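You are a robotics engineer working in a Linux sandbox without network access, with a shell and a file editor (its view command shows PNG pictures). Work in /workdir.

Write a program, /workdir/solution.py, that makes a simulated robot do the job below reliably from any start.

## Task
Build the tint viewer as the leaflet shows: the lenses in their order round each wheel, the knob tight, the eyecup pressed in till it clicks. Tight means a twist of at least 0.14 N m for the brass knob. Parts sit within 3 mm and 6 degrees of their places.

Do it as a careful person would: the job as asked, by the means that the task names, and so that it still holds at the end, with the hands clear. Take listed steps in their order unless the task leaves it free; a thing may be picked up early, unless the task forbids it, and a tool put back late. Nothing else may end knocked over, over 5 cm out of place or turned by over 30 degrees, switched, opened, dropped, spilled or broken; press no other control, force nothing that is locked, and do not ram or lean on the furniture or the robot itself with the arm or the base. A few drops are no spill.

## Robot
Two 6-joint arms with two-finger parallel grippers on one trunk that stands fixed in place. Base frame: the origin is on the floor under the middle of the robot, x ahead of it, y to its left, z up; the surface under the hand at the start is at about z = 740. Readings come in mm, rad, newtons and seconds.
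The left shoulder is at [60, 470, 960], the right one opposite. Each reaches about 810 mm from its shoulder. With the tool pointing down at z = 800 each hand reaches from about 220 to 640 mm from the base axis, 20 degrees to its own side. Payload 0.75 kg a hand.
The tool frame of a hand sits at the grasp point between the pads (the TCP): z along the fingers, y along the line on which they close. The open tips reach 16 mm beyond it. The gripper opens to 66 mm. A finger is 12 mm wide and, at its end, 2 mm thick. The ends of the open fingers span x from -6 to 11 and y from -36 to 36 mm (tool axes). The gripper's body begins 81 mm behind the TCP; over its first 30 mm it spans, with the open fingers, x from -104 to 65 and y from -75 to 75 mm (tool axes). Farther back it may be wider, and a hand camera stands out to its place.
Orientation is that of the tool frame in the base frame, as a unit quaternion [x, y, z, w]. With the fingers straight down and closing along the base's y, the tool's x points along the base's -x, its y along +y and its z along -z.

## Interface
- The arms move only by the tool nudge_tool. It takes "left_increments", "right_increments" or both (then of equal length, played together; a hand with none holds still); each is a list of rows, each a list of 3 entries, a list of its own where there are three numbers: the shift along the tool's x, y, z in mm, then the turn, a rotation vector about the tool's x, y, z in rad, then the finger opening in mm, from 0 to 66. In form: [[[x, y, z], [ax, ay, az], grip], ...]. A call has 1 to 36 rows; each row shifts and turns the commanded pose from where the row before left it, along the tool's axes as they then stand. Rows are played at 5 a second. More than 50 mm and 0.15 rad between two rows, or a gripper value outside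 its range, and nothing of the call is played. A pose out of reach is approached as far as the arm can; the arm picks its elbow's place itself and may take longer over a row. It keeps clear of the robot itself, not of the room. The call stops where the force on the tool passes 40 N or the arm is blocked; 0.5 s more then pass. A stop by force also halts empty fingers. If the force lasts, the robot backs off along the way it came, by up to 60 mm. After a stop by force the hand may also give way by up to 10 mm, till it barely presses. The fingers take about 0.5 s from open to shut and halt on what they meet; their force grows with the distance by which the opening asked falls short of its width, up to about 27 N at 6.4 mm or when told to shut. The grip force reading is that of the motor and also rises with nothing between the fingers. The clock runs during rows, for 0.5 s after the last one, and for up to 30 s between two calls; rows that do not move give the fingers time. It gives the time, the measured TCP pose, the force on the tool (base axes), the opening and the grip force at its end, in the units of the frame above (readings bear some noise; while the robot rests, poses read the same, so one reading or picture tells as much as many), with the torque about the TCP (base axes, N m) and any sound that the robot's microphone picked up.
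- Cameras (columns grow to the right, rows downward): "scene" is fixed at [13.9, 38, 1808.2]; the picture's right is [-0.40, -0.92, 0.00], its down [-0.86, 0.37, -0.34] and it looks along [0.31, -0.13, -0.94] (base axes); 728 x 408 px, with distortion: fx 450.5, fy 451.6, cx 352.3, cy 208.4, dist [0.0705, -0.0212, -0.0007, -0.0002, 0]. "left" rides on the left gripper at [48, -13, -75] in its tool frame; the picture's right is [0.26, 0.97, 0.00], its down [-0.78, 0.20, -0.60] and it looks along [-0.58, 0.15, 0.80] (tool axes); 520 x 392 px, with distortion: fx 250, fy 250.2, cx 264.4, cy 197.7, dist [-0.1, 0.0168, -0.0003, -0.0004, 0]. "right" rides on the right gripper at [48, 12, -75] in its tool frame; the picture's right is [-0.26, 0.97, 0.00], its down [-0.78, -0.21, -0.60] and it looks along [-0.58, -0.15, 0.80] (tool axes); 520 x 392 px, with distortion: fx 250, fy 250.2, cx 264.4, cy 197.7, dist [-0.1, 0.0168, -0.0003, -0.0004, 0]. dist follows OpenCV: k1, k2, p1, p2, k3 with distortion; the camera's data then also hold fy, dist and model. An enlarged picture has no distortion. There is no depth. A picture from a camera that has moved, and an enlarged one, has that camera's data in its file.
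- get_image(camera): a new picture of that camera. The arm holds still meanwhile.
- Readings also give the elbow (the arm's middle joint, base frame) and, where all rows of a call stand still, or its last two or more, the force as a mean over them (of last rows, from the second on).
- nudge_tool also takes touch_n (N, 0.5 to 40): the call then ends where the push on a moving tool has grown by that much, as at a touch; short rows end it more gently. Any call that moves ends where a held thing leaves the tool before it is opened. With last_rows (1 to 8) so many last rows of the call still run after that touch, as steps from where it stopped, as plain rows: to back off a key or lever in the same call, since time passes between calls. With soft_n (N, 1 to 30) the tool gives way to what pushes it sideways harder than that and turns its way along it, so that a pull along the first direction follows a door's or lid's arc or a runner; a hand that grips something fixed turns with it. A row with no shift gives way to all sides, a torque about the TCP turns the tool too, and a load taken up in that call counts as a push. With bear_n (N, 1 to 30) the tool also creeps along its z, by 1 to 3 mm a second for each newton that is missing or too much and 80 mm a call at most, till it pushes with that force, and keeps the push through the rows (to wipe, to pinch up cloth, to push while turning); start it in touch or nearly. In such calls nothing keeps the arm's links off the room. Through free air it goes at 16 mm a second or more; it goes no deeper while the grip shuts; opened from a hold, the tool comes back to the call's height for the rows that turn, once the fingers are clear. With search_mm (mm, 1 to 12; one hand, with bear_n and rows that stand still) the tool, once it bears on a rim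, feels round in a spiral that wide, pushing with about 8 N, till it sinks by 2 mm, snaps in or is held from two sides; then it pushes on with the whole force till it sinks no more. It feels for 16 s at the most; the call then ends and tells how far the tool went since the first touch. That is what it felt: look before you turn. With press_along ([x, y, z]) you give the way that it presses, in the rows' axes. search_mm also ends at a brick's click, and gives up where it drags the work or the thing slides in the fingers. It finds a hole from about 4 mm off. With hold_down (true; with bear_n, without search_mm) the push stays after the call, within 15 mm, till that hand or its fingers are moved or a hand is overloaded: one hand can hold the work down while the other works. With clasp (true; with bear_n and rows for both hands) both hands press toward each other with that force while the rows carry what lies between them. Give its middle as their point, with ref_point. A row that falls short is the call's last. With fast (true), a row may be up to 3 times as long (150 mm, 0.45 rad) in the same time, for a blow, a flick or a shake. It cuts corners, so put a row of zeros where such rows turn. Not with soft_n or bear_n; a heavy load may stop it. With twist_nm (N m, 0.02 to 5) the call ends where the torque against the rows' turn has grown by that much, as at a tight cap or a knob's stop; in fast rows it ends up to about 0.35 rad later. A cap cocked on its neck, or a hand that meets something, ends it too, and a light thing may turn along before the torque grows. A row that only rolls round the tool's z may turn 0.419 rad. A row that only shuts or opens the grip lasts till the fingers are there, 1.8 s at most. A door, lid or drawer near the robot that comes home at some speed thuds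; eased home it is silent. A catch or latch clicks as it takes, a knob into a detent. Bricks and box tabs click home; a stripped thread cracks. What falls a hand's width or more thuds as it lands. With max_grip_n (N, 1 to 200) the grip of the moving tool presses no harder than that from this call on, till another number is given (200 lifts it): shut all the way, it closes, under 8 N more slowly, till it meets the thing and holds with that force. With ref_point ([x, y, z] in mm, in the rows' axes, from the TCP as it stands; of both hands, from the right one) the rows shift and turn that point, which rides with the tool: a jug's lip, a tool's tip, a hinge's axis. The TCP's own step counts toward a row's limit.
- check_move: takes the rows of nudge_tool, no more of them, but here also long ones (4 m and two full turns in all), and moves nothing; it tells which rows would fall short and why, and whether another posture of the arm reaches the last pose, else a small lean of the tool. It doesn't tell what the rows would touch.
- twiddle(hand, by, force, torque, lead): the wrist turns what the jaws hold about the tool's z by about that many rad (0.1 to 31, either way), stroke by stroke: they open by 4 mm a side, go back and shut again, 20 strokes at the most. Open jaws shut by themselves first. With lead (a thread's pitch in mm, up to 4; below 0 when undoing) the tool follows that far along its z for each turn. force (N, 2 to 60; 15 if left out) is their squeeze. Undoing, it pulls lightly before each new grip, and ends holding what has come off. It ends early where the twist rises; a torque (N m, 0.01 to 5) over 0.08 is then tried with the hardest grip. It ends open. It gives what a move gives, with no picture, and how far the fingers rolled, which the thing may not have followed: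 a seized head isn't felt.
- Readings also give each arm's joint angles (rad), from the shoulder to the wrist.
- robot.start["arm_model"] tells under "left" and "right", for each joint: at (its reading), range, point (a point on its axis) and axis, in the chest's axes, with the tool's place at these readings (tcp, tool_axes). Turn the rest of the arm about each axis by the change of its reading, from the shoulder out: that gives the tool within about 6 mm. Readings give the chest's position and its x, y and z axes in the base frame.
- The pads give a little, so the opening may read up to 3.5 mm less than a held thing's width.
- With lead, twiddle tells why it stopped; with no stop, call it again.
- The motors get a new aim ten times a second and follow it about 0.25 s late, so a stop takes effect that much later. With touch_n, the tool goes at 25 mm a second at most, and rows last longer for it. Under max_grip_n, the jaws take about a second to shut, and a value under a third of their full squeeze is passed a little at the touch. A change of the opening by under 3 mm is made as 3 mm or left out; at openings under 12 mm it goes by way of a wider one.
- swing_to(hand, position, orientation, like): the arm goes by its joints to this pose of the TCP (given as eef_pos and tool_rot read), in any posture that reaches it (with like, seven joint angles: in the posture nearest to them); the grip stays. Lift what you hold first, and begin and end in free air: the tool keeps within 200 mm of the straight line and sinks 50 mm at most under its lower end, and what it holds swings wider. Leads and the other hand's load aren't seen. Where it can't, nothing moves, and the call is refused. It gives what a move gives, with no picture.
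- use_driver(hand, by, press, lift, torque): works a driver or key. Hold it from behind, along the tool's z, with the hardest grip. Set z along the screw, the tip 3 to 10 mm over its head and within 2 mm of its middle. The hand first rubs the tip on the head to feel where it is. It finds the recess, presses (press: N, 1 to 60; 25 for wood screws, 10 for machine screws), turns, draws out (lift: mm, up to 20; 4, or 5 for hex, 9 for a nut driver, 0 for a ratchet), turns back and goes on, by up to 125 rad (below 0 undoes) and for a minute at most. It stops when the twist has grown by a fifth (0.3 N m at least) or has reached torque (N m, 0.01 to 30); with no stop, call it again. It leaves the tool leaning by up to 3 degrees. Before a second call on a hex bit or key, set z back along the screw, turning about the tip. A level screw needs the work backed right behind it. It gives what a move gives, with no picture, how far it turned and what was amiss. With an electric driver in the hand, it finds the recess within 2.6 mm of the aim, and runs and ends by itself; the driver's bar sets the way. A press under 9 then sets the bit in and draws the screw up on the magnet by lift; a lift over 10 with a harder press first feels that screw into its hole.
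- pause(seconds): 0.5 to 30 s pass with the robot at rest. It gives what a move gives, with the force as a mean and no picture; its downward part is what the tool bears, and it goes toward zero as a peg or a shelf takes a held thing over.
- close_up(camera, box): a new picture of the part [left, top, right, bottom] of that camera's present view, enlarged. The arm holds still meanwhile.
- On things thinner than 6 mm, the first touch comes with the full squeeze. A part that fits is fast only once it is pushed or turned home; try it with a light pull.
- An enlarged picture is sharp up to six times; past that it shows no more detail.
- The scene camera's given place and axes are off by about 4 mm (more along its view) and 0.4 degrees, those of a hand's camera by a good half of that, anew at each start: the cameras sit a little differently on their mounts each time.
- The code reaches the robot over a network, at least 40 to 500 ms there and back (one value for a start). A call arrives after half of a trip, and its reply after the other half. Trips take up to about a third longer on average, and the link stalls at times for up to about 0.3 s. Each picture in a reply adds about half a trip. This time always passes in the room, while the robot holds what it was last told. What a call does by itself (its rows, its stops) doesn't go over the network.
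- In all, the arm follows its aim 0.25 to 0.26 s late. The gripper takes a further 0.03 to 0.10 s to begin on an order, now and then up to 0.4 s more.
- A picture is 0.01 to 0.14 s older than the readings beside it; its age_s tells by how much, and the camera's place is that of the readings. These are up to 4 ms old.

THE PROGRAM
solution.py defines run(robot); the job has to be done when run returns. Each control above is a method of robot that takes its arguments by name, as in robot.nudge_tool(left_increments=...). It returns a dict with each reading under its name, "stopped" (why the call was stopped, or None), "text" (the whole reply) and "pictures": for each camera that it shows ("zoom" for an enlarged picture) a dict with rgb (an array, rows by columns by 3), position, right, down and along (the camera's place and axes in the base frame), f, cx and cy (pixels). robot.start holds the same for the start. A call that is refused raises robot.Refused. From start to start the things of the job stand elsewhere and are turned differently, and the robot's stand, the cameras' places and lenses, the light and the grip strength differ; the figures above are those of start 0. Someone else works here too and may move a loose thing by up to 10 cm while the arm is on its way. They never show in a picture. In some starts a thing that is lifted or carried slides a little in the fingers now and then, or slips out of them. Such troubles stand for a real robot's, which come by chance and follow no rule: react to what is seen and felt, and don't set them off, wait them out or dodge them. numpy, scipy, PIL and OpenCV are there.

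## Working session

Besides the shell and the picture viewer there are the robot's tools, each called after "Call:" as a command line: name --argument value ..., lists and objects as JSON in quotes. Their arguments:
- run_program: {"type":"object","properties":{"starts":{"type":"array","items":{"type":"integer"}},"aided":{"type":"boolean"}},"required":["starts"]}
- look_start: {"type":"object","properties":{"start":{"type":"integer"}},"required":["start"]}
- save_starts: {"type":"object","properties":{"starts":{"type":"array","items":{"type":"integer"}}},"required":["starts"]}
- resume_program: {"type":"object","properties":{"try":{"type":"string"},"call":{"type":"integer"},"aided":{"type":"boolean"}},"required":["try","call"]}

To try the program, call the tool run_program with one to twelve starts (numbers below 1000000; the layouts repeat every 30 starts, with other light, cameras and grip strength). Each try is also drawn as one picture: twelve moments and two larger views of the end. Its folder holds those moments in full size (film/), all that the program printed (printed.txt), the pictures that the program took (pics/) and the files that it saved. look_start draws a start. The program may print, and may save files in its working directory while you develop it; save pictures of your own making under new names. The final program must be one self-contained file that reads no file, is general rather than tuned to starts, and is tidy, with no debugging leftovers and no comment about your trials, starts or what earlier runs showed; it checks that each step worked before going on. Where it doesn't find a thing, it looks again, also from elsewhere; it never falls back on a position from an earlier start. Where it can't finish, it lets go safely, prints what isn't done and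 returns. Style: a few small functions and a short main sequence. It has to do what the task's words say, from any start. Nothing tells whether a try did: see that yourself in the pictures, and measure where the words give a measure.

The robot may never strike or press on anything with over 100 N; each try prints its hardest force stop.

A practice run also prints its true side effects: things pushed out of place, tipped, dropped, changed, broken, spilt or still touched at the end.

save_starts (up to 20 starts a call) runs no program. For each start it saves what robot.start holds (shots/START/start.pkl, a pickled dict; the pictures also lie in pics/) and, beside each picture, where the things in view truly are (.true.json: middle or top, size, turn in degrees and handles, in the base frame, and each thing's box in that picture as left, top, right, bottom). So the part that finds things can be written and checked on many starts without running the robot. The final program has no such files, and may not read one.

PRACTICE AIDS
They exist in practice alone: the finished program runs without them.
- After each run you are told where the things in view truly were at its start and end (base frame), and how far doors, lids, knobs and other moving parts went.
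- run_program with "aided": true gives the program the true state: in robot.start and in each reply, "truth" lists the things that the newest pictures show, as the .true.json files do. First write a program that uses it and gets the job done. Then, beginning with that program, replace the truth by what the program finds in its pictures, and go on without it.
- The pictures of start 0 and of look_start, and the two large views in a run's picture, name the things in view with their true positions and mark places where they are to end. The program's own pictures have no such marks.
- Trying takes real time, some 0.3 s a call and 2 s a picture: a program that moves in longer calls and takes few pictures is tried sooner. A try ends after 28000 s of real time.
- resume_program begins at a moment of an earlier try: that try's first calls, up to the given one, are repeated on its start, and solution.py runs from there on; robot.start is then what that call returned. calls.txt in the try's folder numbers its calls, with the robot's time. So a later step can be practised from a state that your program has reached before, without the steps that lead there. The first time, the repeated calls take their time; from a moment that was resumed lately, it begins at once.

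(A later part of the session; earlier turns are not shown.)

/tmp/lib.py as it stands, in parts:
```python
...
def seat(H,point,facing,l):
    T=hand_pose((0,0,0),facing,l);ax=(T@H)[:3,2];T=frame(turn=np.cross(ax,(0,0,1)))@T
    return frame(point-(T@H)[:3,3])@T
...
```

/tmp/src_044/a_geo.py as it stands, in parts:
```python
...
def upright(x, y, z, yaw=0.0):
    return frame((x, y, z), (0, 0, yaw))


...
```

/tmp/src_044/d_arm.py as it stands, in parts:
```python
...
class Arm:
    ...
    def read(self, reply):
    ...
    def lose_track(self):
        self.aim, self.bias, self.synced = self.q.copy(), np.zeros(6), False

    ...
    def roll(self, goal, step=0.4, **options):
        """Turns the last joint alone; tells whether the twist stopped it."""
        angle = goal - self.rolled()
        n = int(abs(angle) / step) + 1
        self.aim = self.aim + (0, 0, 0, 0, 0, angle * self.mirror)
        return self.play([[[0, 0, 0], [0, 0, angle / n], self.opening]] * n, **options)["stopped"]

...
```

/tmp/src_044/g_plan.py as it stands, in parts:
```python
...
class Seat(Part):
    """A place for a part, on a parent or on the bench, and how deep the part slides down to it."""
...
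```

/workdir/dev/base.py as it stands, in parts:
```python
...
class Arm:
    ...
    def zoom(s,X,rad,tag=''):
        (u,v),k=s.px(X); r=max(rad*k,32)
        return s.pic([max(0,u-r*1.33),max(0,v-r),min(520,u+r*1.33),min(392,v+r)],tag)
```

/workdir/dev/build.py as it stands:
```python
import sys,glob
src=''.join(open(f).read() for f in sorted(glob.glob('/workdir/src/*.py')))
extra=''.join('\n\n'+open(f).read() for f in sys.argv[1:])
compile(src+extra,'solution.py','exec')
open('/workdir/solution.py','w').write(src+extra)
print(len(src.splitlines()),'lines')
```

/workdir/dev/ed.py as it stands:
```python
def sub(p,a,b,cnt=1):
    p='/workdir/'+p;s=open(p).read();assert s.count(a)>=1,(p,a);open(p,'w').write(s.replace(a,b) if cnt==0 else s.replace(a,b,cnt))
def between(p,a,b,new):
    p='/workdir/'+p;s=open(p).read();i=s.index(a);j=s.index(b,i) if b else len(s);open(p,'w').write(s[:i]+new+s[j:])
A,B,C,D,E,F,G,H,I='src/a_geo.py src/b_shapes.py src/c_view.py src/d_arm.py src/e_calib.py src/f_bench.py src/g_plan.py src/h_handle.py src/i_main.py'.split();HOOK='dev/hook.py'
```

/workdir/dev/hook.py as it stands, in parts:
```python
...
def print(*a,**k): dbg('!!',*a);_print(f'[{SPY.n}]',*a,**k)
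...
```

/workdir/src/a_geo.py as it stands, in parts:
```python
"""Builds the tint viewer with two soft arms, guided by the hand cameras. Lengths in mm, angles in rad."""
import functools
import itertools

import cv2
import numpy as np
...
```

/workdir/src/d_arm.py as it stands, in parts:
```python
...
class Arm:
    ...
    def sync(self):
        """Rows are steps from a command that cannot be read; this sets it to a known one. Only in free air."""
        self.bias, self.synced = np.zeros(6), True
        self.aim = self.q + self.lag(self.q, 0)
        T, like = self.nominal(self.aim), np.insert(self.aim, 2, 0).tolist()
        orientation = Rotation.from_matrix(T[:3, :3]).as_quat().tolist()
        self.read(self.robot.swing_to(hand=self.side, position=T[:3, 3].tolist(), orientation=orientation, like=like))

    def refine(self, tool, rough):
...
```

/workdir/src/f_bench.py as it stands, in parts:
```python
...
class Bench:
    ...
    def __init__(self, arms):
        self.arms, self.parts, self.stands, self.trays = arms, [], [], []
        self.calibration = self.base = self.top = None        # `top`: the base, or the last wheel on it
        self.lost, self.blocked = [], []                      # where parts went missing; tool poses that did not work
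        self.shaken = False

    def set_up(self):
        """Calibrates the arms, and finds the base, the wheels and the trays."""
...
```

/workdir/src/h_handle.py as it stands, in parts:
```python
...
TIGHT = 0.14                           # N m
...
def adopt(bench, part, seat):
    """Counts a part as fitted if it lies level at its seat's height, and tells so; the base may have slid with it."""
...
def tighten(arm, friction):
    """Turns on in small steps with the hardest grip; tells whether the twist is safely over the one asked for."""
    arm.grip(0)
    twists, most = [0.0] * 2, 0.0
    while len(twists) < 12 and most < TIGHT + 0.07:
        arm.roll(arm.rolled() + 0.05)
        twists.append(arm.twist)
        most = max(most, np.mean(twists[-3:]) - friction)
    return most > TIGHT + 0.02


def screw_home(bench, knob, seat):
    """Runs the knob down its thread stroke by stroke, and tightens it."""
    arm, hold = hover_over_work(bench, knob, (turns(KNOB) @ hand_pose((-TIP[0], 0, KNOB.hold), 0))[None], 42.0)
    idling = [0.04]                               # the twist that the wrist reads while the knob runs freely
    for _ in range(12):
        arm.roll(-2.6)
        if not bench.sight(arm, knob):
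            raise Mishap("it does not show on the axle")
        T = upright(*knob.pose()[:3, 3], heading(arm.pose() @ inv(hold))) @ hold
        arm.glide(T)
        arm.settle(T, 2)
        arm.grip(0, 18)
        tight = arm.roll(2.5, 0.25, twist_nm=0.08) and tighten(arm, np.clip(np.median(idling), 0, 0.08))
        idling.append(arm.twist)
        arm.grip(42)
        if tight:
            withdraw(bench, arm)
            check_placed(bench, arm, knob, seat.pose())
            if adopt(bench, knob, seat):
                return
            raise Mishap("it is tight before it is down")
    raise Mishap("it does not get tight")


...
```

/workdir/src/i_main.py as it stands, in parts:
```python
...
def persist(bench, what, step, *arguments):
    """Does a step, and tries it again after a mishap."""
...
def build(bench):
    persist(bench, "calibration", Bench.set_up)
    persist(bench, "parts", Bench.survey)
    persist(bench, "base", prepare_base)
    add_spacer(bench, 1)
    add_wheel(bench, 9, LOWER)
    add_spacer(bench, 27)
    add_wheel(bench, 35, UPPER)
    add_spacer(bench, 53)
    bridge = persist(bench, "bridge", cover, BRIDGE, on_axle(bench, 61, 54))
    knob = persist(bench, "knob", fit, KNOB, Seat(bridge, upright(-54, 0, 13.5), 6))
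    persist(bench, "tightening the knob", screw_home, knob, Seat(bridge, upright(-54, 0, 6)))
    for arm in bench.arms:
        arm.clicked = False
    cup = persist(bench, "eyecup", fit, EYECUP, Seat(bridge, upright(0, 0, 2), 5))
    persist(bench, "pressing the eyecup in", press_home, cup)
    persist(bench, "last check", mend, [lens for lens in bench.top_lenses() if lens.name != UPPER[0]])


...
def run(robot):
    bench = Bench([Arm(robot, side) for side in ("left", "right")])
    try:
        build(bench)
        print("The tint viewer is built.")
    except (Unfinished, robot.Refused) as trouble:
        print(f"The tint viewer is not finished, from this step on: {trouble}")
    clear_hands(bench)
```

View /workdir/runs/044_start197/film.png

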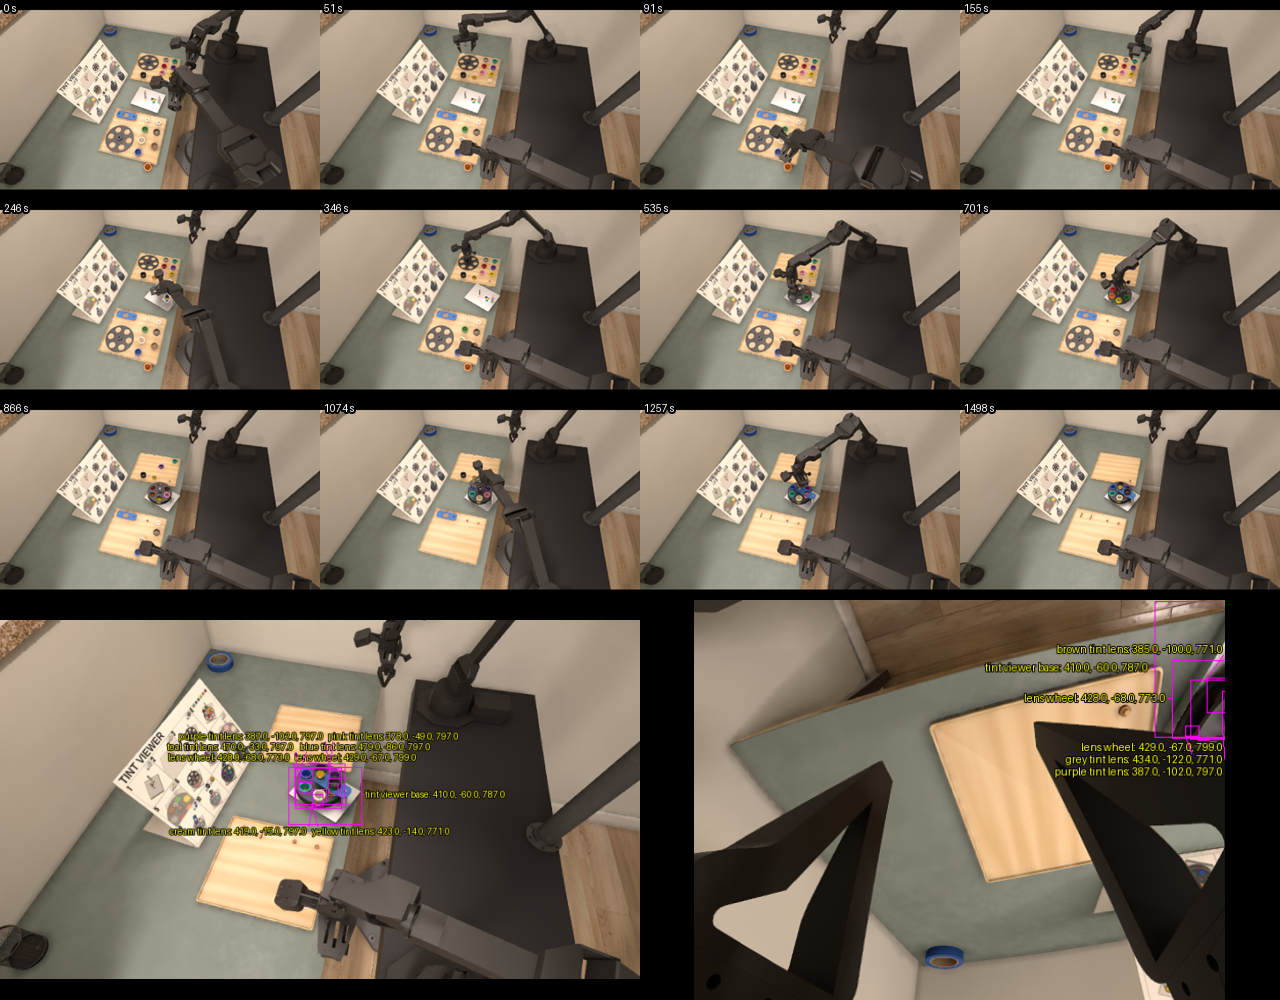

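```bash
cd /workdir && python3 - <<'E'
exec(open('dev/ed.py').read())
sub(A,'"""Builds the tint viewer with two soft arms, guided by the hand cameras. Lengths in mm, angles in rad."""',
'''"""Builds the tint viewer with two soft arms, guided by the hand cameras. Lengths in mm, angles in rad.

The arms are first calibrated on the wheels and the base. Each part is found by fitting its edges to a picture, and is
measured again before it is gripped, in the fingers, and in its seat. The main sequence, `build`, is at the end.
"""''')
sub(D,'''        self.read(self.robot.swing_to(hand=self.side, position=T[:3, 3].tolist(), orientation=orientation, like=like))
''','''        try:
            self.read(self.robot.swing_to(hand=self.side, position=position, orientation=orientation, like=like))
        except self.robot.Refused:
            self.lose_track()
''')
sub(D,"        orientation = Rotation.from_matrix(T[:3, :3]).as_quat().tolist()\n","        position, orientation = T[:3, 3].tolist(), Rotation.from_matrix(T[:3, :3]).as_quat().tolist()\n")
sub(F,'''        self.shaken = False

    def set_up''','''        self.shaken = False                                   # whether a mishap may have moved the assembly

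    def set_up''')
sub(H,'"""Turns on in small steps with the hardest grip; tells whether the twist is safely over the one asked for."""','"""Turns on in small steps with the hardest grip, until well over the twist asked for; gives the most it felt."""')
sub(H,"    return most > TIGHT + 0.02\n","    return most\n")
sub(H,"        tight = arm.roll(2.5, 0.25, twist_nm=0.08) and tighten(arm, np.clip(np.median(idling), 0, 0.08))\n","        twist = tighten(arm, np.clip(np.median(idling), 0, 0.08)) if arm.roll(2.5, 0.25, twist_nm=0.08) else 0.0\n")
sub(H,"        if tight:\n","        if twist > TIGHT + 0.02:\n")
sub(H,'''            if adopt(bench, knob, seat):
                return
''','''            if adopt(bench, knob, seat):
                return twist
''')
sub(H,'"""Runs the knob down its thread stroke by stroke, and tightens it."""','"""Runs the knob down its thread stroke by stroke and tightens it; gives the twist that it then bore."""')
sub(I,'''    persist(bench, "tightening the knob", screw_home, knob, Seat(bridge, upright(-54, 0, 6)))
''','''    twist = persist(bench, "tightening the knob", screw_home, knob, Seat(bridge, upright(-54, 0, 6)))
    print(f"The knob is tight at {twist:.2f} N m.")
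''')
sub(I,'print("The tint viewer is built.")','print("The eyecup has clicked, and the tint viewer is built.")')
E
python3 dev/build.py && python3 dev/lint.py | grep -v "unused local"; python3 -c "import solution"; ls shots | tr '\n' ' '
cat > /tmp/leaf.py <<'E'
# rectifies the leaflet in the hand pictures of several tries against one reference picture
import cv2,glob,sys,numpy as np
sift=cv2.SIFT_create();bf=cv2.BFMatcher()
def feats(f):
    im=cv2.resize(cv2.imread(f),None,fx=2,fy=2,interpolation=cv2.INTER_CUBIC);return (im,*sift.detectAndCompute(cv2.cvtColor(im,cv2.COLOR_BGR2GRAY),None))
if __name__=='__main__':
    fs=sorted(glob.glob('/workdir/runs/044_start190/pics/*zoom.png'))[:40]
    ims=[cv2.putText(cv2.resize(cv2.imread(f),(195,147)),f[-12:-9],(2,14),0,0.5,(0,255,255),2) for f in fs]
    cv2.imwrite('/workdir/v/a.png',np.vstack([np.hstack(ims[k:k+8]) for k in range(0,40,8)]))
E
python3 /tmp/leaf.py; ls v | head -30
```

```text
1791 lines
unused globals {'hole'}
unused methods set()
stored, never read set()
unknown attrs set()
long lines []
0 1 10 11 12 13 14 15 16 17 18 19 2 3 4 5 6 7 8 9 a.png
b.png
s0.png
s12.png
s18.png
s6.png
```

View /workdir/v/a.png

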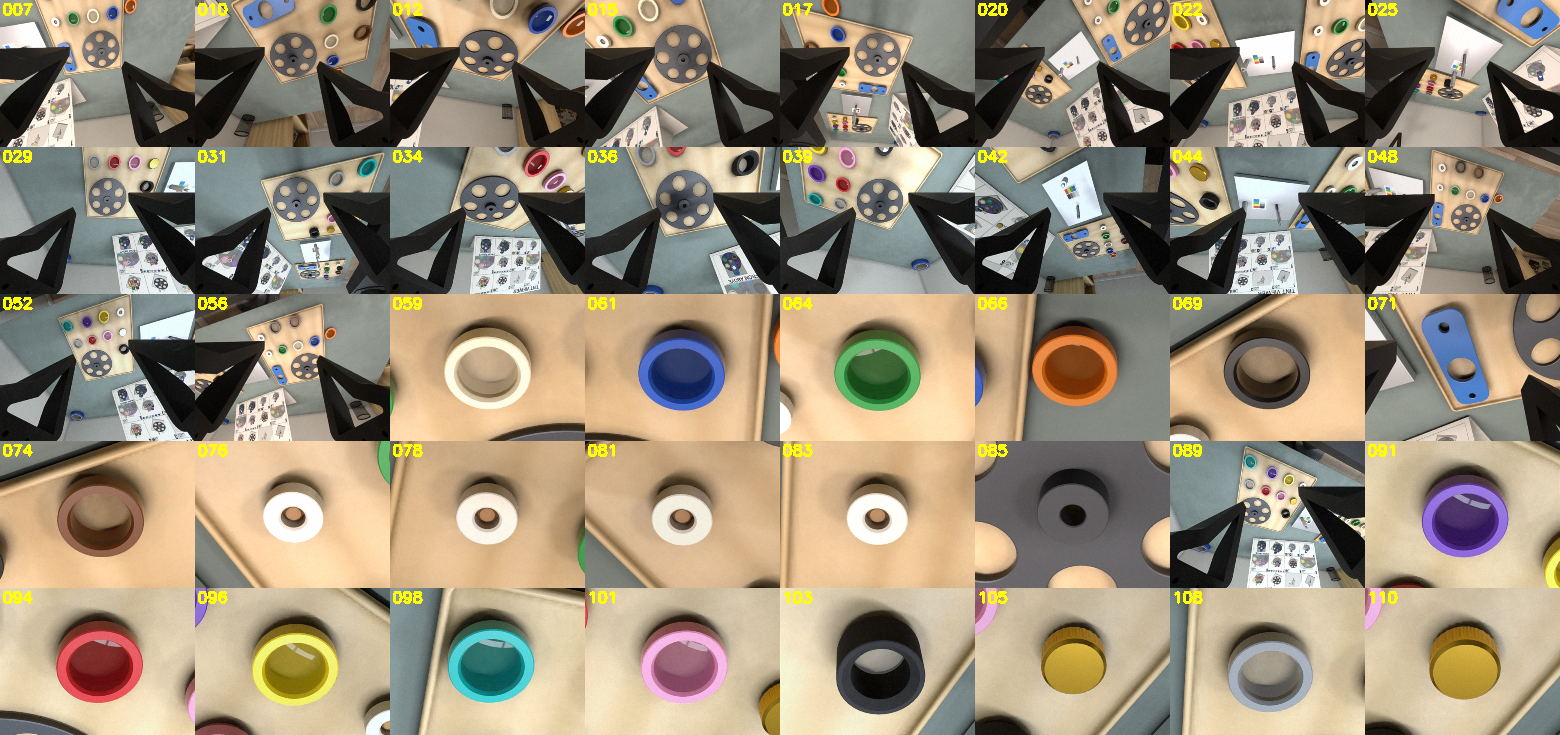

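```bash
cd /workdir && python3 -c "
import cv2
im=cv2.imread('runs/044_start190/pics/034_zoom.png');cv2.imwrite('v/a.png',cv2.resize(im[220:,190:430],None,fx=4,fy=4,interpolation=cv2.INTER_CUBIC))"
```

```text
(no output)
```

View /workdir/v/a.png

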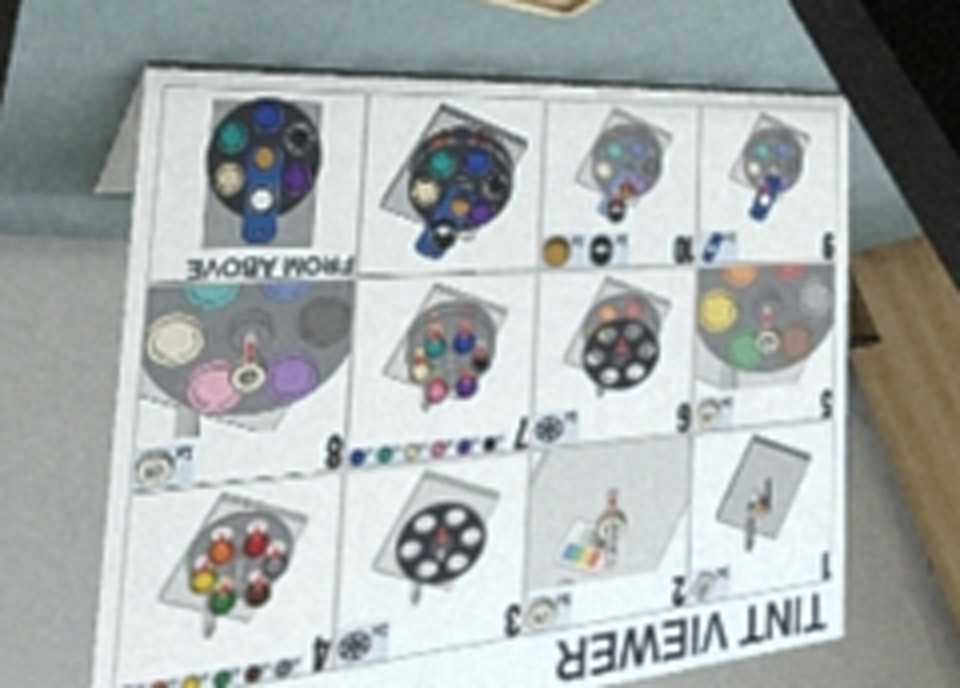

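```bash
cd /workdir && cat > dev/leaf.py <<'E'
# python3 dev/leaf.py RUNGLOB... : panels 5 and 8 of the leaflet in each try -> v/a.png
import cv2,glob,sys,numpy as np
sift=cv2.SIFT_create();bf=cv2.BFMatcher()
def feats(im): return sift.detectAndCompute(cv2.cvtColor(im,cv2.COLOR_BGR2GRAY),None)
ref=cv2.resize(cv2.imread('/workdir/runs/044_start190/pics/034_zoom.png')[220:,190:430],None,fx=2,fy=2,interpolation=cv2.INTER_CUBIC);k0,d0=feats(ref)
tiles={}
for d in sorted(sum((glob.glob(f'/workdir/runs/{g}_*') for g in sys.argv[1:]),[])):
    lay=int(d.split('start')[1])%30
    if lay in tiles: continue
    best=(0,None)
    for f in sorted(glob.glob(d+'/pics/*zoom.png'))[:34]:
        im=cv2.resize(cv2.imread(f),None,fx=2,fy=2,interpolation=cv2.INTER_CUBIC);k,de=feats(im)
        if de is None or len(k)<5: continue
        m=[a for a,b in bf.knnMatch(d0,de,k=2) if a.distance<0.75*b.distance]
        if len(m)<12: continue
        H,inl=cv2.findHomography(np.float32([k[a.trainIdx].pt for a in m]),np.float32([k0[a.queryIdx].pt for a in m]),cv2.RANSAC,3)
        if H is None: continue
        w=cv2.warpPerspective(im,H,ref.shape[1::-1]);cut=lambda w:np.hstack([w[130:225,65:180],w[125:220,345:420]])
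        s=np.corrcoef(cut(w).mean(2).ravel(),cut(ref).mean(2).ravel())[0,1] if inl.sum()>12 else 0
        if s>best[0]: best=(s,cut(w)[::-1,::-1].copy())
    t=cv2.resize(best[1],None,fx=1.5,fy=1.5) if best[0] else np.zeros((142,285,3),np.uint8)
    tiles[lay]=cv2.copyMakeBorder(cv2.putText(t,str(lay),(90,22),0,0.8,(0,0,255),2),2,2,4,4,0)
T=[tiles[k] for k in sorted(tiles)];T+=[0*T[0]]*(-len(T)%5)
cv2.imwrite('/workdir/v/a.png',np.vstack([np.hstack(T[k:k+5]) for k in range(0,len(T),5)]))
E
python3 dev/leaf.py 043 044 2>&1 | tail -3
```

```text
(no output)
```

View /workdir/v/a.png

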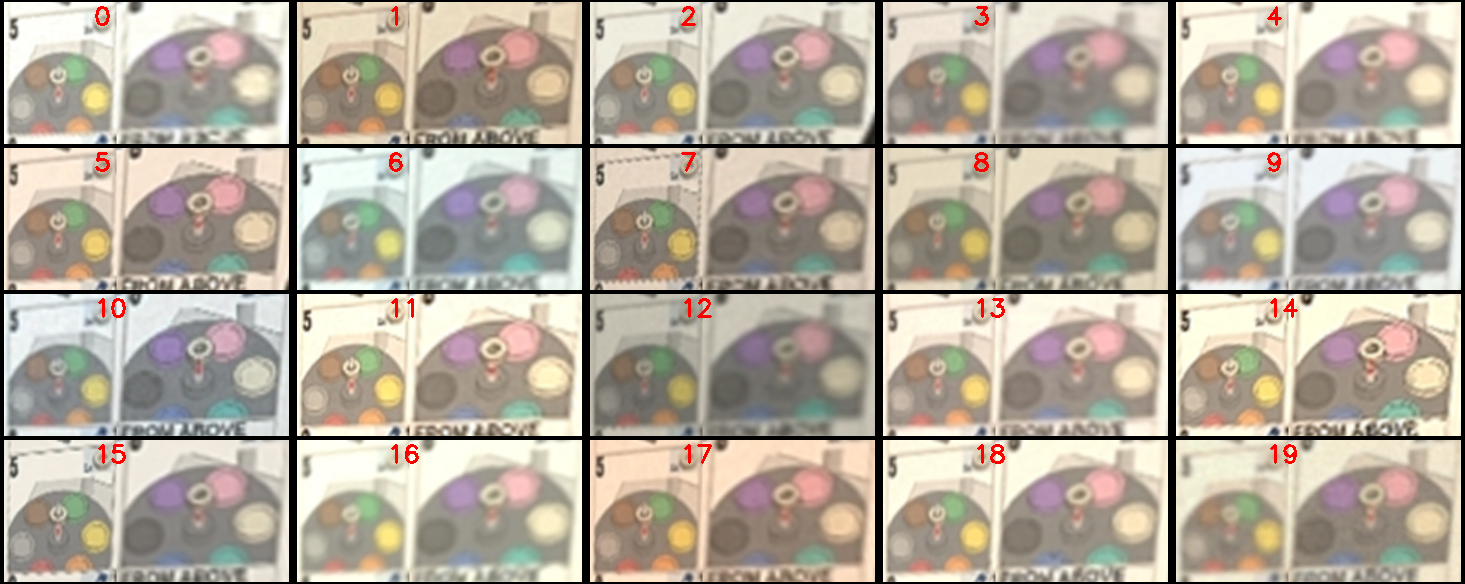

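```bash
cd /workdir && python3 dev/build.py && python3 -c "import solution" && grep -c "pickle\|open(\|truth" solution.py; cp solution.py /tmp/solution_047.py; rm -rf /tmp/src_047; cp -r src /tmp/src_047; ls runs | tail -2
```

```text
1791 lines
0
045_start186
046_start194
```

Call:
run_program --starts '[20,21,22,23,24,25,26,27,28,29]'

```text
start 20: the program ran to its end; ended at 1763 s after 778 calls; force stops 0; side effects: none; picture: runs/047_start20/film.png
truly, at the start (base frame, mm): tint viewer base middle [499.0, 15.0, 787.0], turned -77.0 degrees; white spacer middle [389.0, 184.0, 755.0], turned -90.0 degrees; white spacer middle [459.0, 184.0, 755.0], turned -90.0 degrees; white spacer middle [389.0, -144.0, 755.0], turned -90.0 degrees; lens wheel middle [583.0, 330.0, 754.0], turned -90.0 degrees; red tint lens middle [457.0, -274.0, 752.0], turned -90.0 degrees; orange tint lens middle [366.0, 382.0, 752.0], turned -170.0 degrees; yellow tint lens middle [387.0, -206.0, 752.0], turned -90.0 degrees; green tint lens middle [457.0, 246.0, 752.0], turned -90.0 degrees; brown tint lens middle [387.0, 314.0, 752.0], turned -90.0 degrees; grey tint lens middle [457.0, -342.0, 752.0], turned -90.0 degrees; lens wheel middle [583.0, -290.0, 754.0], turned -90.0 degrees; blue tint lens middle [457.0, 382.0, 752.0], turned -90.0 degrees; teal tint lens middle [387.0, -342.0, 752.0], turned -90.0 degrees; cream tint lens middle [457.0, 314.0, 752.0], turned -90.0 degrees; pink tint lens middle [457.0, -206.0, 752.0], turned -90.0 degrees
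truly, at the end (base frame, mm): tint viewer base middle [411.0, 30.0, 787.0], turned -79.0 degrees; white spacer middle [392.0, 26.0, 760.0], turned -96.0 degrees; white spacer middle [392.0, 26.0, 812.0], turned -108.0 degrees; lens wheel middle [392.0, 26.0, 773.0], turned -138.0 degrees; orange tint lens middle [375.0, -25.0, 771.0], turned -100.0 degrees; green tint lens middle [445.0, 37.0, 771.0], turned -78.0 degrees; brown tint lens middle [409.0, 77.0, 771.0], turned -153.0 degrees; lens wheel middle [392.0, 26.0, 799.0], turned -77.0 degrees; blue tint lens middle [339.0, 14.0, 797.0], turned -167.0 degrees; cream tint lens middle [428.0, -13.0, 797.0], turned -77.0 degrees; pink tint lens middle [444.0, 38.0, 797.0], turned -46.0 degrees; black tint lens middle [355.0, 65.0, 797.0], turned -108.0 degrees; blue bridge plate middle [581.0, 168.0, 758.0], turned -90.0 degrees; brass knob middle [443.0, -149.0, 753.0], turned 51.0 degrees; black eyecup middle [570.0, -128.0, 759.0], turned -132.0 degrees; bridge tray middle [507.0, 283.0, 747.0], turned -90.0 degrees
bridge: the left arm stopped: stopped in row 4 (left hand): the held thing left the tool; the commanded pose is now the measured one
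bridge: the left arm cannot reach [463. 230. 892.]
bridge: the left arm cannot reach [463. 230. 892.]
bridge: the left arm cannot reach [463. 230. 892.]
bridge: the left arm cannot reach [463. 230. 892.]
bridge: the left arm cannot reach [463. 230. 892.]
bridge: the left arm cannot reach [463. 230. 892.]
bridge: the left arm cannot reach [463. 230. 892.]
bridge: the left arm cannot reach [463. 230. 892.]
bridge: the left arm cannot reach [463. 230. 892.]
The tint viewer is not finished, from this step on: bridge: the left arm cannot reach [463. 230. 892.]

start 21: the program ran to its end; ended at 1563 s after 937 calls; force stops 0; side effects: none; picture: runs/047_start21/film.png
truly, at the start (base frame, mm): tint viewer base middle [501.0, 21.0, 787.0], turned 8.0 degrees; white spacer middle [339.0, 184.0, 755.0], turned -90.0 degrees; white spacer middle [409.0, 184.0, 755.0], turned -90.0 degrees; white spacer middle [339.0, -144.0, 755.0], turned -90.0 degrees; lens wheel middle [533.0, 330.0, 754.0], turned -90.0 degrees; red tint lens middle [407.0, -274.0, 752.0], turned -90.0 degrees; orange tint lens middle [337.0, 382.0, 752.0], turned -90.0 degrees; yellow tint lens middle [337.0, -206.0, 752.0], turned -90.0 degrees; green tint lens middle [407.0, 246.0, 752.0], turned -90.0 degrees; brown tint lens middle [315.0, 284.0, 752.0], turned 6.0 degrees; grey tint lens middle [407.0, -342.0, 752.0], turned -90.0 degrees; lens wheel middle [533.0, -290.0, 754.0], turned -90.0 degrees; blue tint lens middle [407.0, 382.0, 752.0], turned -90.0 degrees; teal tint lens middle [337.0, -400.0, 749.0], turned 37.0 degrees; cream tint lens middle [407.0, 314.0, 752.0], turned -90.0 degrees; pink tint lens middle [469.0, -170.0, 752.0], turned -22.0 degrees
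truly, at the end (base frame, mm): tint viewer base middle [344.0, 6.0, 787.0], turned -14.0 degrees; white spacer middle [340.0, -14.0, 786.0], turned -114.0 degrees; white spacer middle [340.0, -14.0, 812.0], turned -119.0 degrees; lens wheel middle [339.0, -13.0, 799.0], turned -135.0 degrees; orange tint lens middle [377.0, -52.0, 771.0], turned -18.0 degrees; yellow tint lens middle [392.0, -1.0, 771.0], turned -166.0 degrees; green tint lens middle [355.0, 38.0, 771.0], turned -152.0 degrees; brown tint lens middle [302.0, 25.0, 771.0], turned -31.0 degrees; grey tint lens middle [287.0, -26.0, 771.0], turned -122.0 degrees; lens wheel middle [339.0, -13.0, 773.0], turned -76.0 degrees; blue tint lens middle [326.0, -66.0, 797.0], turned -91.0 degrees; teal tint lens middle [378.0, -51.0, 797.0], turned 126.0 degrees; cream tint lens middle [391.0, 0.0, 797.0], turned 132.0 degrees; pink tint lens middle [353.0, 39.0, 797.0], turned 8.0 degrees; purple tint lens middle [301.0, 25.0, 797.0], turned 30.0 degrees; black tint lens middle [287.0, -27.0, 797.0], turned -108.0 degrees
green lens: it is not where it was
The knob is tight at 0.22 N m.
The eyecup has clicked, and the tint viewer is built.

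start 22: the program ran to its end; ended at 1404 s after 810 calls; force stops 0; side effects: none; picture: runs/047_start22/film.png
truly, at the start (base frame, mm): tint viewer base middle [466.0, -139.0, 787.0], turned -90.0 degrees; white spacer middle [289.0, 34.0, 755.0], turned -90.0 degrees; white spacer middle [359.0, 34.0, 755.0], turned -90.0 degrees; white spacer middle [289.0, -294.0, 755.0], turned -90.0 degrees; lens wheel middle [483.0, 180.0, 754.0], turned -90.0 degrees; red tint lens middle [357.0, -424.0, 752.0], turned -90.0 degrees; orange tint lens middle [327.0, 292.0, 747.0], turned 93.0 degrees; yellow tint lens middle [287.0, -356.0, 752.0], turned -90.0 degrees; green tint lens middle [357.0, 96.0, 752.0], turned -90.0 degrees; brown tint lens middle [287.0, 164.0, 752.0], turned -90.0 degrees; grey tint lens middle [357.0, -492.0, 752.0], turned -90.0 degrees; lens wheel middle [483.0, -440.0, 754.0], turned -90.0 degrees; blue tint lens middle [357.0, 232.0, 752.0], turned -90.0 degrees; teal tint lens middle [274.0, -550.0, 749.0], turned -87.0 degrees; cream tint lens middle [357.0, 164.0, 752.0], turned -90.0 degrees; pink tint lens middle [357.0, -356.0, 752.0], turned -90.0 degrees
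truly, at the end (base frame, mm): tint viewer base middle [304.0, -100.0, 787.0], turned -101.0 degrees; white spacer middle [284.0, -96.0, 760.0], turned -87.0 degrees; white spacer middle [284.0, -96.0, 786.0], turned -86.0 degrees; lens wheel middle [284.0, -96.0, 773.0], turned -100.0 degrees; orange tint lens middle [249.0, -138.0, 771.0], turned -35.0 degrees; yellow tint lens middle [303.0, -147.0, 771.0], turned -25.0 degrees; green tint lens middle [338.0, -106.0, 771.0], turned -146.0 degrees; brown tint lens middle [320.0, -55.0, 771.0], turned -160.0 degrees; grey tint lens middle [266.0, -46.0, 771.0], turned 62.0 degrees; lens wheel middle [284.0, -96.0, 799.0], turned -40.0 degrees; blue tint lens middle [231.0, -87.0, 797.0], turned -40.0 degrees; teal tint lens middle [250.0, -138.0, 797.0], turned 74.0 degrees; cream tint lens middle [303.0, -146.0, 797.0], turned -10.0 degrees; pink tint lens middle [338.0, -105.0, 797.0], turned -84.0 degrees; purple tint lens middle [319.0, -55.0, 797.0], turned -39.0 degrees; black tint lens middle [266.0, -46.0, 797.0], turned -98.0 degrees
The knob is tight at 0.21 N m.
The eyecup has clicked, and the tint viewer is built.

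start 23: the program ran to its end; ended at 1736 s after 942 calls; force stops 2, the hardest at 44 N; side effects: none; picture: runs/047_start23/film.png
truly, at the start (base frame, mm): tint viewer base middle [409.0, 57.0, 787.0], turned -98.0 degrees; white spacer middle [289.0, 234.0, 755.0], turned -90.0 degrees; white spacer middle [359.0, 234.0, 755.0], turned -90.0 degrees; white spacer middle [289.0, -94.0, 755.0], turned -90.0 degrees; lens wheel middle [483.0, 380.0, 754.0], turned -90.0 degrees; red tint lens middle [343.0, -235.0, 752.0], turned -78.0 degrees; orange tint lens middle [287.0, 432.0, 752.0], turned -90.0 degrees; yellow tint lens middle [303.0, -350.0, 749.0], turned -91.0 degrees; green tint lens middle [357.0, 296.0, 752.0], turned -90.0 degrees; brown tint lens middle [287.0, 364.0, 752.0], turned -90.0 degrees; grey tint lens middle [357.0, -292.0, 752.0], turned -90.0 degrees; lens wheel middle [483.0, -240.0, 754.0], turned -90.0 degrees; blue tint lens middle [357.0, 432.0, 752.0], turned -90.0 degrees; teal tint lens middle [287.0, -292.0, 752.0], turned -90.0 degrees; cream tint lens middle [357.0, 364.0, 752.0], turned -90.0 degrees; pink tint lens middle [357.0, -156.0, 752.0], turned -90.0 degrees
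truly, at the end (base frame, mm): tint viewer base middle [310.0, 41.0, 787.0], turned -97.0 degrees; white spacer middle [290.0, 43.0, 812.0], turned -119.0 degrees; lens wheel middle [290.0, 43.0, 799.0], turned -163.0 degrees; orange tint lens middle [256.0, 2.0, 771.0], turned -129.0 degrees; green tint lens middle [343.0, 34.0, 771.0], turned -100.0 degrees; grey tint lens middle [272.0, 94.0, 771.0], turned -101.0 degrees; lens wheel middle [290.0, 43.0, 773.0], turned -40.0 degrees; blue tint lens middle [237.0, 55.0, 797.0], turned -47.0 degrees; teal tint lens middle [253.0, 4.0, 797.0], turned -70.0 degrees; cream tint lens middle [306.0, -9.0, 797.0], turned -148.0 degrees; purple tint lens middle [327.0, 82.0, 797.0], turned -164.0 degrees; black tint lens middle [274.0, 94.0, 797.0], turned -119.0 degrees; blue bridge plate middle [336.0, 38.0, 819.0], turned -97.0 degrees; brass knob middle [290.0, 43.0, 831.0], turned -142.0 degrees; black eyecup middle [343.0, 37.0, 831.0], turned -153.0 degrees; bridge tray middle [407.0, 333.0, 747.0], turned -90.0 degrees
teal lens: it is not where it was
black lens: the left arm stopped: stopped in row 2 (left hand): the force on the tool passed its limit at 44 N (the readings are from after the stop); the commanded pose is now the measured one
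black lens: the left arm stopped: stopped in row 2 (left hand): the force on the tool passed its limit at 42 N (the readings are from after the stop); the commanded pose is now the measured one
black lens: it is not where it was
The knob is tight at 0.23 N m.
The eyecup has clicked, and the tint viewer is built.

start 24: the program ran to its end; ended at 1203 s after 781 calls; force stops 0; side effects: none; picture: runs/047_start24/film.png
truly, at the start (base frame, mm): tint viewer base middle [464.0, -24.0, 787.0], turned -106.0 degrees; white spacer middle [289.0, 134.0, 755.0], turned -90.0 degrees; white spacer middle [359.0, 134.0, 755.0], turned -90.0 degrees; white spacer middle [289.0, -194.0, 755.0], turned -90.0 degrees; lens wheel middle [483.0, 280.0, 754.0], turned -90.0 degrees; red tint lens middle [357.0, -324.0, 752.0], turned -90.0 degrees; orange tint lens middle [330.0, 390.0, 749.0], turned 83.0 degrees; yellow tint lens middle [287.0, -256.0, 752.0], turned -90.0 degrees; green tint lens middle [357.0, 196.0, 752.0], turned -90.0 degrees; brown tint lens middle [287.0, 284.0, 752.0], turned -145.0 degrees; grey tint lens middle [357.0, -392.0, 752.0], turned -90.0 degrees; lens wheel middle [483.0, -340.0, 754.0], turned -90.0 degrees; blue tint lens middle [357.0, 332.0, 752.0], turned -90.0 degrees; teal tint lens middle [287.0, -392.0, 752.0], turned -90.0 degrees; cream tint lens middle [357.0, 264.0, 752.0], turned -90.0 degrees; pink tint lens middle [357.0, -256.0, 752.0], turned -90.0 degrees
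truly, at the end (base frame, mm): tint viewer base middle [354.0, -19.0, 787.0], turned -107.0 degrees; white spacer middle [335.0, -13.0, 786.0], turned -100.0 degrees; white spacer middle [336.0, -13.0, 760.0], turned -102.0 degrees; white spacer middle [335.0, -13.0, 812.0], turned -79.0 degrees; lens wheel middle [336.0, -13.0, 773.0], turned -107.0 degrees; orange tint lens middle [297.0, -51.0, 771.0], turned -116.0 degrees; yellow tint lens middle [348.0, -66.0, 771.0], turned -49.0 degrees; green tint lens middle [387.0, -28.0, 771.0], turned -93.0 degrees; brown tint lens middle [374.0, 24.0, 771.0], turned 136.0 degrees; grey tint lens middle [323.0, 39.0, 771.0], turned -14.0 degrees; lens wheel middle [335.0, -13.0, 799.0], turned -46.0 degrees; blue tint lens middle [284.0, 2.0, 797.0], turned -47.0 degrees; teal tint lens middle [296.0, -51.0, 797.0], turned -77.0 degrees; cream tint lens middle [348.0, -66.0, 797.0], turned -61.0 degrees; pink tint lens middle [387.0, -28.0, 797.0], turned -106.0 degrees; purple tint lens middle [375.0, 24.0, 797.0], turned 70.0 degrees
The knob is tight at 0.21 N m.
The eyecup has clicked, and the tint viewer is built.

start 25: the program ran to its end; ended at 1270 s after 770 calls; force stops 0; side effects: none; picture: runs/047_start25/film.png
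truly, at the start (base frame, mm): tint viewer base middle [430.0, -81.0, 787.0], turned -95.0 degrees; white spacer middle [332.0, 91.0, 755.0], turned -92.0 degrees; white spacer middle [402.0, 89.0, 755.0], turned -92.0 degrees; white spacer middle [339.0, -244.0, 755.0], turned -90.0 degrees; lens wheel middle [531.0, 231.0, 754.0], turned -92.0 degrees; red tint lens middle [407.0, -374.0, 752.0], turned -90.0 degrees; orange tint lens middle [337.0, 289.0, 752.0], turned -92.0 degrees; yellow tint lens middle [337.0, -306.0, 752.0], turned -90.0 degrees; green tint lens middle [402.0, 151.0, 752.0], turned -92.0 degrees; brown tint lens middle [335.0, 221.0, 752.0], turned -92.0 degrees; grey tint lens middle [407.0, -442.0, 752.0], turned -90.0 degrees; lens wheel middle [533.0, -390.0, 754.0], turned -90.0 degrees; blue tint lens middle [407.0, 287.0, 752.0], turned -92.0 degrees; teal tint lens middle [337.0, -442.0, 752.0], turned -90.0 degrees; cream tint lens middle [405.0, 219.0, 752.0], turned -92.0 degrees; pink tint lens middle [419.0, -277.0, 752.0], turned -95.0 degrees
truly, at the end (base frame, mm): tint viewer base middle [352.0, -40.0, 787.0], turned -96.0 degrees; white spacer middle [333.0, -38.0, 760.0], turned -97.0 degrees; white spacer middle [332.0, -38.0, 786.0], turned -109.0 degrees; lens wheel middle [332.0, -38.0, 773.0], turned -97.0 degrees; orange tint lens middle [300.0, -82.0, 771.0], turned -69.0 degrees; yellow tint lens middle [354.0, -87.0, 771.0], turned -22.0 degrees; green tint lens middle [386.0, -45.0, 771.0], turned -83.0 degrees; brown tint lens middle [365.0, 5.0, 771.0], turned -160.0 degrees; grey tint lens middle [311.0, 11.0, 771.0], turned 72.0 degrees; lens wheel middle [332.0, -38.0, 799.0], turned -36.0 degrees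; blue tint lens middle [279.0, -33.0, 797.0], turned -37.0 degrees; teal tint lens middle [301.0, -82.0, 797.0], turned 7.0 degrees; cream tint lens middle [354.0, -87.0, 797.0], turned -67.0 degrees; pink tint lens middle [386.0, -44.0, 797.0], turned -101.0 degrees; purple tint lens middle [364.0, 6.0, 797.0], turned -36.0 degrees; black tint lens middle [310.0, 11.0, 797.0], turned -15.0 degrees
The knob is tight at 0.21 N m.
The eyecup has clicked, and the tint viewer is built.

start 26: the program ran to its end; ended at 1268 s after 767 calls; force stops 0; side effects: none; picture: runs/047_start26/film.png
truly, at the start (base frame, mm): tint viewer base middle [534.0, -24.0, 787.0], turned 176.0 degrees; white spacer middle [389.0, 134.0, 755.0], turned -90.0 degrees; white spacer middle [459.0, 134.0, 755.0], turned -90.0 degrees; white spacer middle [391.0, -191.0, 755.0], turned -92.0 degrees; lens wheel middle [583.0, 280.0, 754.0], turned -90.0 degrees; red tint lens middle [526.0, -177.0, 752.0], turned 32.0 degrees; orange tint lens middle [387.0, 332.0, 752.0], turned -90.0 degrees; yellow tint lens middle [388.0, -253.0, 752.0], turned -92.0 degrees; green tint lens middle [457.0, 196.0, 752.0], turned -90.0 degrees; brown tint lens middle [366.0, 271.0, 752.0], turned -139.0 degrees; grey tint lens middle [453.0, -391.0, 752.0], turned -92.0 degrees; lens wheel middle [581.0, -343.0, 754.0], turned -92.0 degrees; blue tint lens middle [457.0, 332.0, 752.0], turned -90.0 degrees; teal tint lens middle [384.0, -389.0, 752.0], turned -92.0 degrees; cream tint lens middle [457.0, 264.0, 752.0], turned -90.0 degrees; pink tint lens middle [458.0, -255.0, 752.0], turned -92.0 degrees
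truly, at the end (base frame, mm): tint viewer base middle [394.0, -42.0, 787.0], turned -166.0 degrees; white spacer middle [389.0, -23.0, 760.0], turned -106.0 degrees; white spacer middle [389.0, -22.0, 812.0], turned -121.0 degrees; lens wheel middle [389.0, -22.0, 773.0], turned -108.0 degrees; red tint lens middle [378.0, 31.0, 771.0], turned 179.0 degrees; orange tint lens middle [338.0, -5.0, 771.0], turned -33.0 degrees; yellow tint lens middle [349.0, -58.0, 771.0], turned -95.0 degrees; green tint lens middle [399.0, -75.0, 771.0], turned -76.0 degrees; brown tint lens middle [440.0, -39.0, 771.0], turned -6.0 degrees; grey tint lens middle [429.0, 14.0, 771.0], turned -94.0 degrees; lens wheel middle [389.0, -22.0, 799.0], turned -46.0 degrees; blue tint lens middle [375.0, 30.0, 797.0], turned -91.0 degrees; teal tint lens middle [337.0, -8.0, 797.0], turned -139.0 degrees; cream tint lens middle [350.0, -60.0, 797.0], turned 164.0 degrees; pink tint lens middle [402.0, -74.0, 797.0], turned -46.0 degrees; purple tint lens middle [441.0, -37.0, 797.0], turned -107.0 degrees
The knob is tight at 0.22 N m.
The eyecup has clicked, and the tint viewer is built.

start 27: the program ran to its end; ended at 1206 s after 779 calls; force stops 0; side effects: none; picture: runs/047_start27/film.png
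truly, at the start (base frame, mm): tint viewer base middle [549.0, -77.0, 787.0], turned -85.0 degrees; white spacer middle [393.0, 81.0, 755.0], turned -87.0 degrees; white spacer middle [463.0, 85.0, 755.0], turned -87.0 degrees; white spacer middle [389.0, -244.0, 755.0], turned -90.0 degrees; lens wheel middle [580.0, 237.0, 754.0], turned -87.0 degrees; red tint lens middle [457.0, -374.0, 752.0], turned -90.0 degrees; orange tint lens middle [381.0, 279.0, 752.0], turned -87.0 degrees; yellow tint lens middle [387.0, -306.0, 752.0], turned -90.0 degrees; green tint lens middle [458.0, 147.0, 752.0], turned -87.0 degrees; brown tint lens middle [385.0, 211.0, 752.0], turned -87.0 degrees; grey tint lens middle [457.0, -442.0, 752.0], turned -90.0 degrees; lens wheel middle [583.0, -390.0, 754.0], turned -90.0 degrees; blue tint lens middle [451.0, 283.0, 752.0], turned -87.0 degrees; teal tint lens middle [455.0, -500.0, 749.0], turned -4.0 degrees; cream tint lens middle [455.0, 215.0, 752.0], turned -87.0 degrees; pink tint lens middle [457.0, -306.0, 752.0], turned -90.0 degrees
truly, at the end (base frame, mm): tint viewer base middle [397.0, -57.0, 787.0], turned -92.0 degrees; white spacer middle [377.0, -56.0, 760.0], turned -109.0 degrees; white spacer middle [377.0, -56.0, 786.0], turned -101.0 degrees; white spacer middle [377.0, -56.0, 812.0], turned -64.0 degrees; lens wheel middle [377.0, -56.0, 773.0], turned -92.0 degrees; orange tint lens middle [349.0, -102.0, 771.0], turned -17.0 degrees; yellow tint lens middle [403.0, -104.0, 771.0], turned -18.0 degrees; green tint lens middle [431.0, -57.0, 771.0], turned -104.0 degrees; brown tint lens middle [406.0, -10.0, 771.0], turned -164.0 degrees; grey tint lens middle [352.0, -8.0, 771.0], turned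 74.0 degrees; lens wheel middle [377.0, -56.0, 799.0], turned -32.0 degrees; blue tint lens middle [323.0, -54.0, 797.0], turned -46.0 degrees; teal tint lens middle [349.0, -102.0, 797.0], turned 142.0 degrees; cream tint lens middle [402.0, -104.0, 797.0], turned -166.0 degrees; pink tint lens middle [431.0, -58.0, 797.0], turned -77.0 degrees; purple tint lens middle [405.0, -10.0, 797.0], turned -32.0 degrees
The knob is tight at 0.21 N m.
The eyecup has clicked, and the tint viewer is built.

start 28: the program ran to its end; ended at 1324 s after 782 calls; force stops 0; side effects: none; picture: runs/047_start28/film.png
truly, at the start (base frame, mm): tint viewer base middle [482.0, -40.0, 787.0], turned -101.0 degrees; white spacer middle [389.0, 134.0, 755.0], turned -90.0 degrees; white spacer middle [459.0, 134.0, 755.0], turned -90.0 degrees; white spacer middle [389.0, -194.0, 755.0], turned -90.0 degrees; lens wheel middle [583.0, 280.0, 754.0], turned -90.0 degrees; red tint lens middle [457.0, -324.0, 752.0], turned -90.0 degrees; orange tint lens middle [371.0, 390.0, 749.0], turned -9.0 degrees; yellow tint lens middle [387.0, -256.0, 752.0], turned -90.0 degrees; green tint lens middle [457.0, 196.0, 752.0], turned -90.0 degrees; brown tint lens middle [387.0, 264.0, 752.0], turned -90.0 degrees; grey tint lens middle [457.0, -392.0, 752.0], turned -90.0 degrees; lens wheel middle [583.0, -340.0, 754.0], turned -90.0 degrees; blue tint lens middle [457.0, 332.0, 752.0], turned -90.0 degrees; teal tint lens middle [387.0, -392.0, 752.0], turned -90.0 degrees; cream tint lens middle [457.0, 264.0, 752.0], turned -90.0 degrees; pink tint lens middle [457.0, -256.0, 752.0], turned -90.0 degrees
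truly, at the end (base frame, mm): tint viewer base middle [408.0, -46.0, 787.0], turned -102.0 degrees; white spacer middle [389.0, -41.0, 786.0], turned -59.0 degrees; white spacer middle [389.0, -41.0, 812.0], turned -103.0 degrees; white spacer middle [389.0, -41.0, 760.0], turned -88.0 degrees; lens wheel middle [389.0, -41.0, 799.0], turned -103.0 degrees; orange tint lens middle [352.0, -81.0, 771.0], turned -128.0 degrees; yellow tint lens middle [405.0, -93.0, 771.0], turned -29.0 degrees; green tint lens middle [441.0, -53.0, 771.0], turned -28.0 degrees; brown tint lens middle [426.0, -2.0, 771.0], turned -163.0 degrees; grey tint lens middle [373.0, 10.0, 771.0], turned -12.0 degrees; lens wheel middle [389.0, -41.0, 773.0], turned -43.0 degrees; blue tint lens middle [336.0, -29.0, 797.0], turned -42.0 degrees; cream tint lens middle [405.0, -93.0, 797.0], turned -73.0 degrees; pink tint lens middle [442.0, -53.0, 797.0], turned -104.0 degrees; purple tint lens middle [426.0, -1.0, 797.0], turned 4.0 degrees; black tint lens middle [373.0, 10.0, 797.0], turned -102.0 degrees
The knob is tight at 0.25 N m.
The eyecup has clicked, and the tint viewer is built.

start 29: the program ran to its end; ended at 1390 s after 766 calls; force stops 0; side effects: none; picture: runs/047_start29/film.png
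truly, at the start (base frame, mm): tint viewer base middle [464.0, -84.0, 787.0], turned -104.0 degrees; white spacer middle [331.0, 95.0, 755.0], turned -93.0 degrees; white spacer middle [401.0, 92.0, 755.0], turned -93.0 degrees; white spacer middle [341.0, -243.0, 755.0], turned -91.0 degrees; lens wheel middle [532.0, 231.0, 754.0], turned -93.0 degrees; red tint lens middle [407.0, -374.0, 752.0], turned -91.0 degrees; orange tint lens middle [339.0, 293.0, 752.0], turned -93.0 degrees; yellow tint lens middle [338.0, -305.0, 752.0], turned -91.0 degrees; green tint lens middle [402.0, 154.0, 752.0], turned -93.0 degrees; brown tint lens middle [315.0, 229.0, 752.0], turned 167.0 degrees; grey tint lens middle [407.0, -442.0, 752.0], turned -91.0 degrees; lens wheel middle [533.0, -391.0, 754.0], turned -91.0 degrees; blue tint lens middle [409.0, 289.0, 752.0], turned -93.0 degrees; teal tint lens middle [321.0, -499.0, 749.0], turned -158.0 degrees; cream tint lens middle [406.0, 222.0, 752.0], turned -93.0 degrees; pink tint lens middle [408.0, -306.0, 752.0], turned -91.0 degrees
truly, at the end (base frame, mm): tint viewer base middle [360.0, -48.0, 787.0], turned -103.0 degrees; white spacer middle [341.0, -44.0, 760.0], turned -109.0 degrees; white spacer middle [341.0, -44.0, 786.0], turned -107.0 degrees; lens wheel middle [341.0, -44.0, 773.0], turned -102.0 degrees; orange tint lens middle [305.0, -83.0, 771.0], turned 103.0 degrees; yellow tint lens middle [357.0, -95.0, 771.0], turned -28.0 degrees; green tint lens middle [394.0, -55.0, 771.0], turned -122.0 degrees; brown tint lens middle [377.0, -4.0, 771.0], turned 50.0 degrees; grey tint lens middle [325.0, 7.0, 771.0], turned 62.0 degrees; lens wheel middle [341.0, -44.0, 799.0], turned -43.0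 degrees; blue tint lens middle [289.0, -31.0, 797.0], turned -47.0 degrees; teal tint lens middle [305.0, -83.0, 797.0], turned -6.0 degrees; cream tint lens middle [357.0, -96.0, 797.0], turned -78.0 degrees; pink tint lens middle [393.0, -56.0, 797.0], turned -104.0 degrees; purple tint lens middle [378.0, -4.0, 797.0], turned -44.0 degrees; black tint lens middle [325.0, 8.0, 797.0], turned -107.0 degrees
The knob is tight at 0.21 N m.
The eyecup has clicked, and the tint viewer is built.
```

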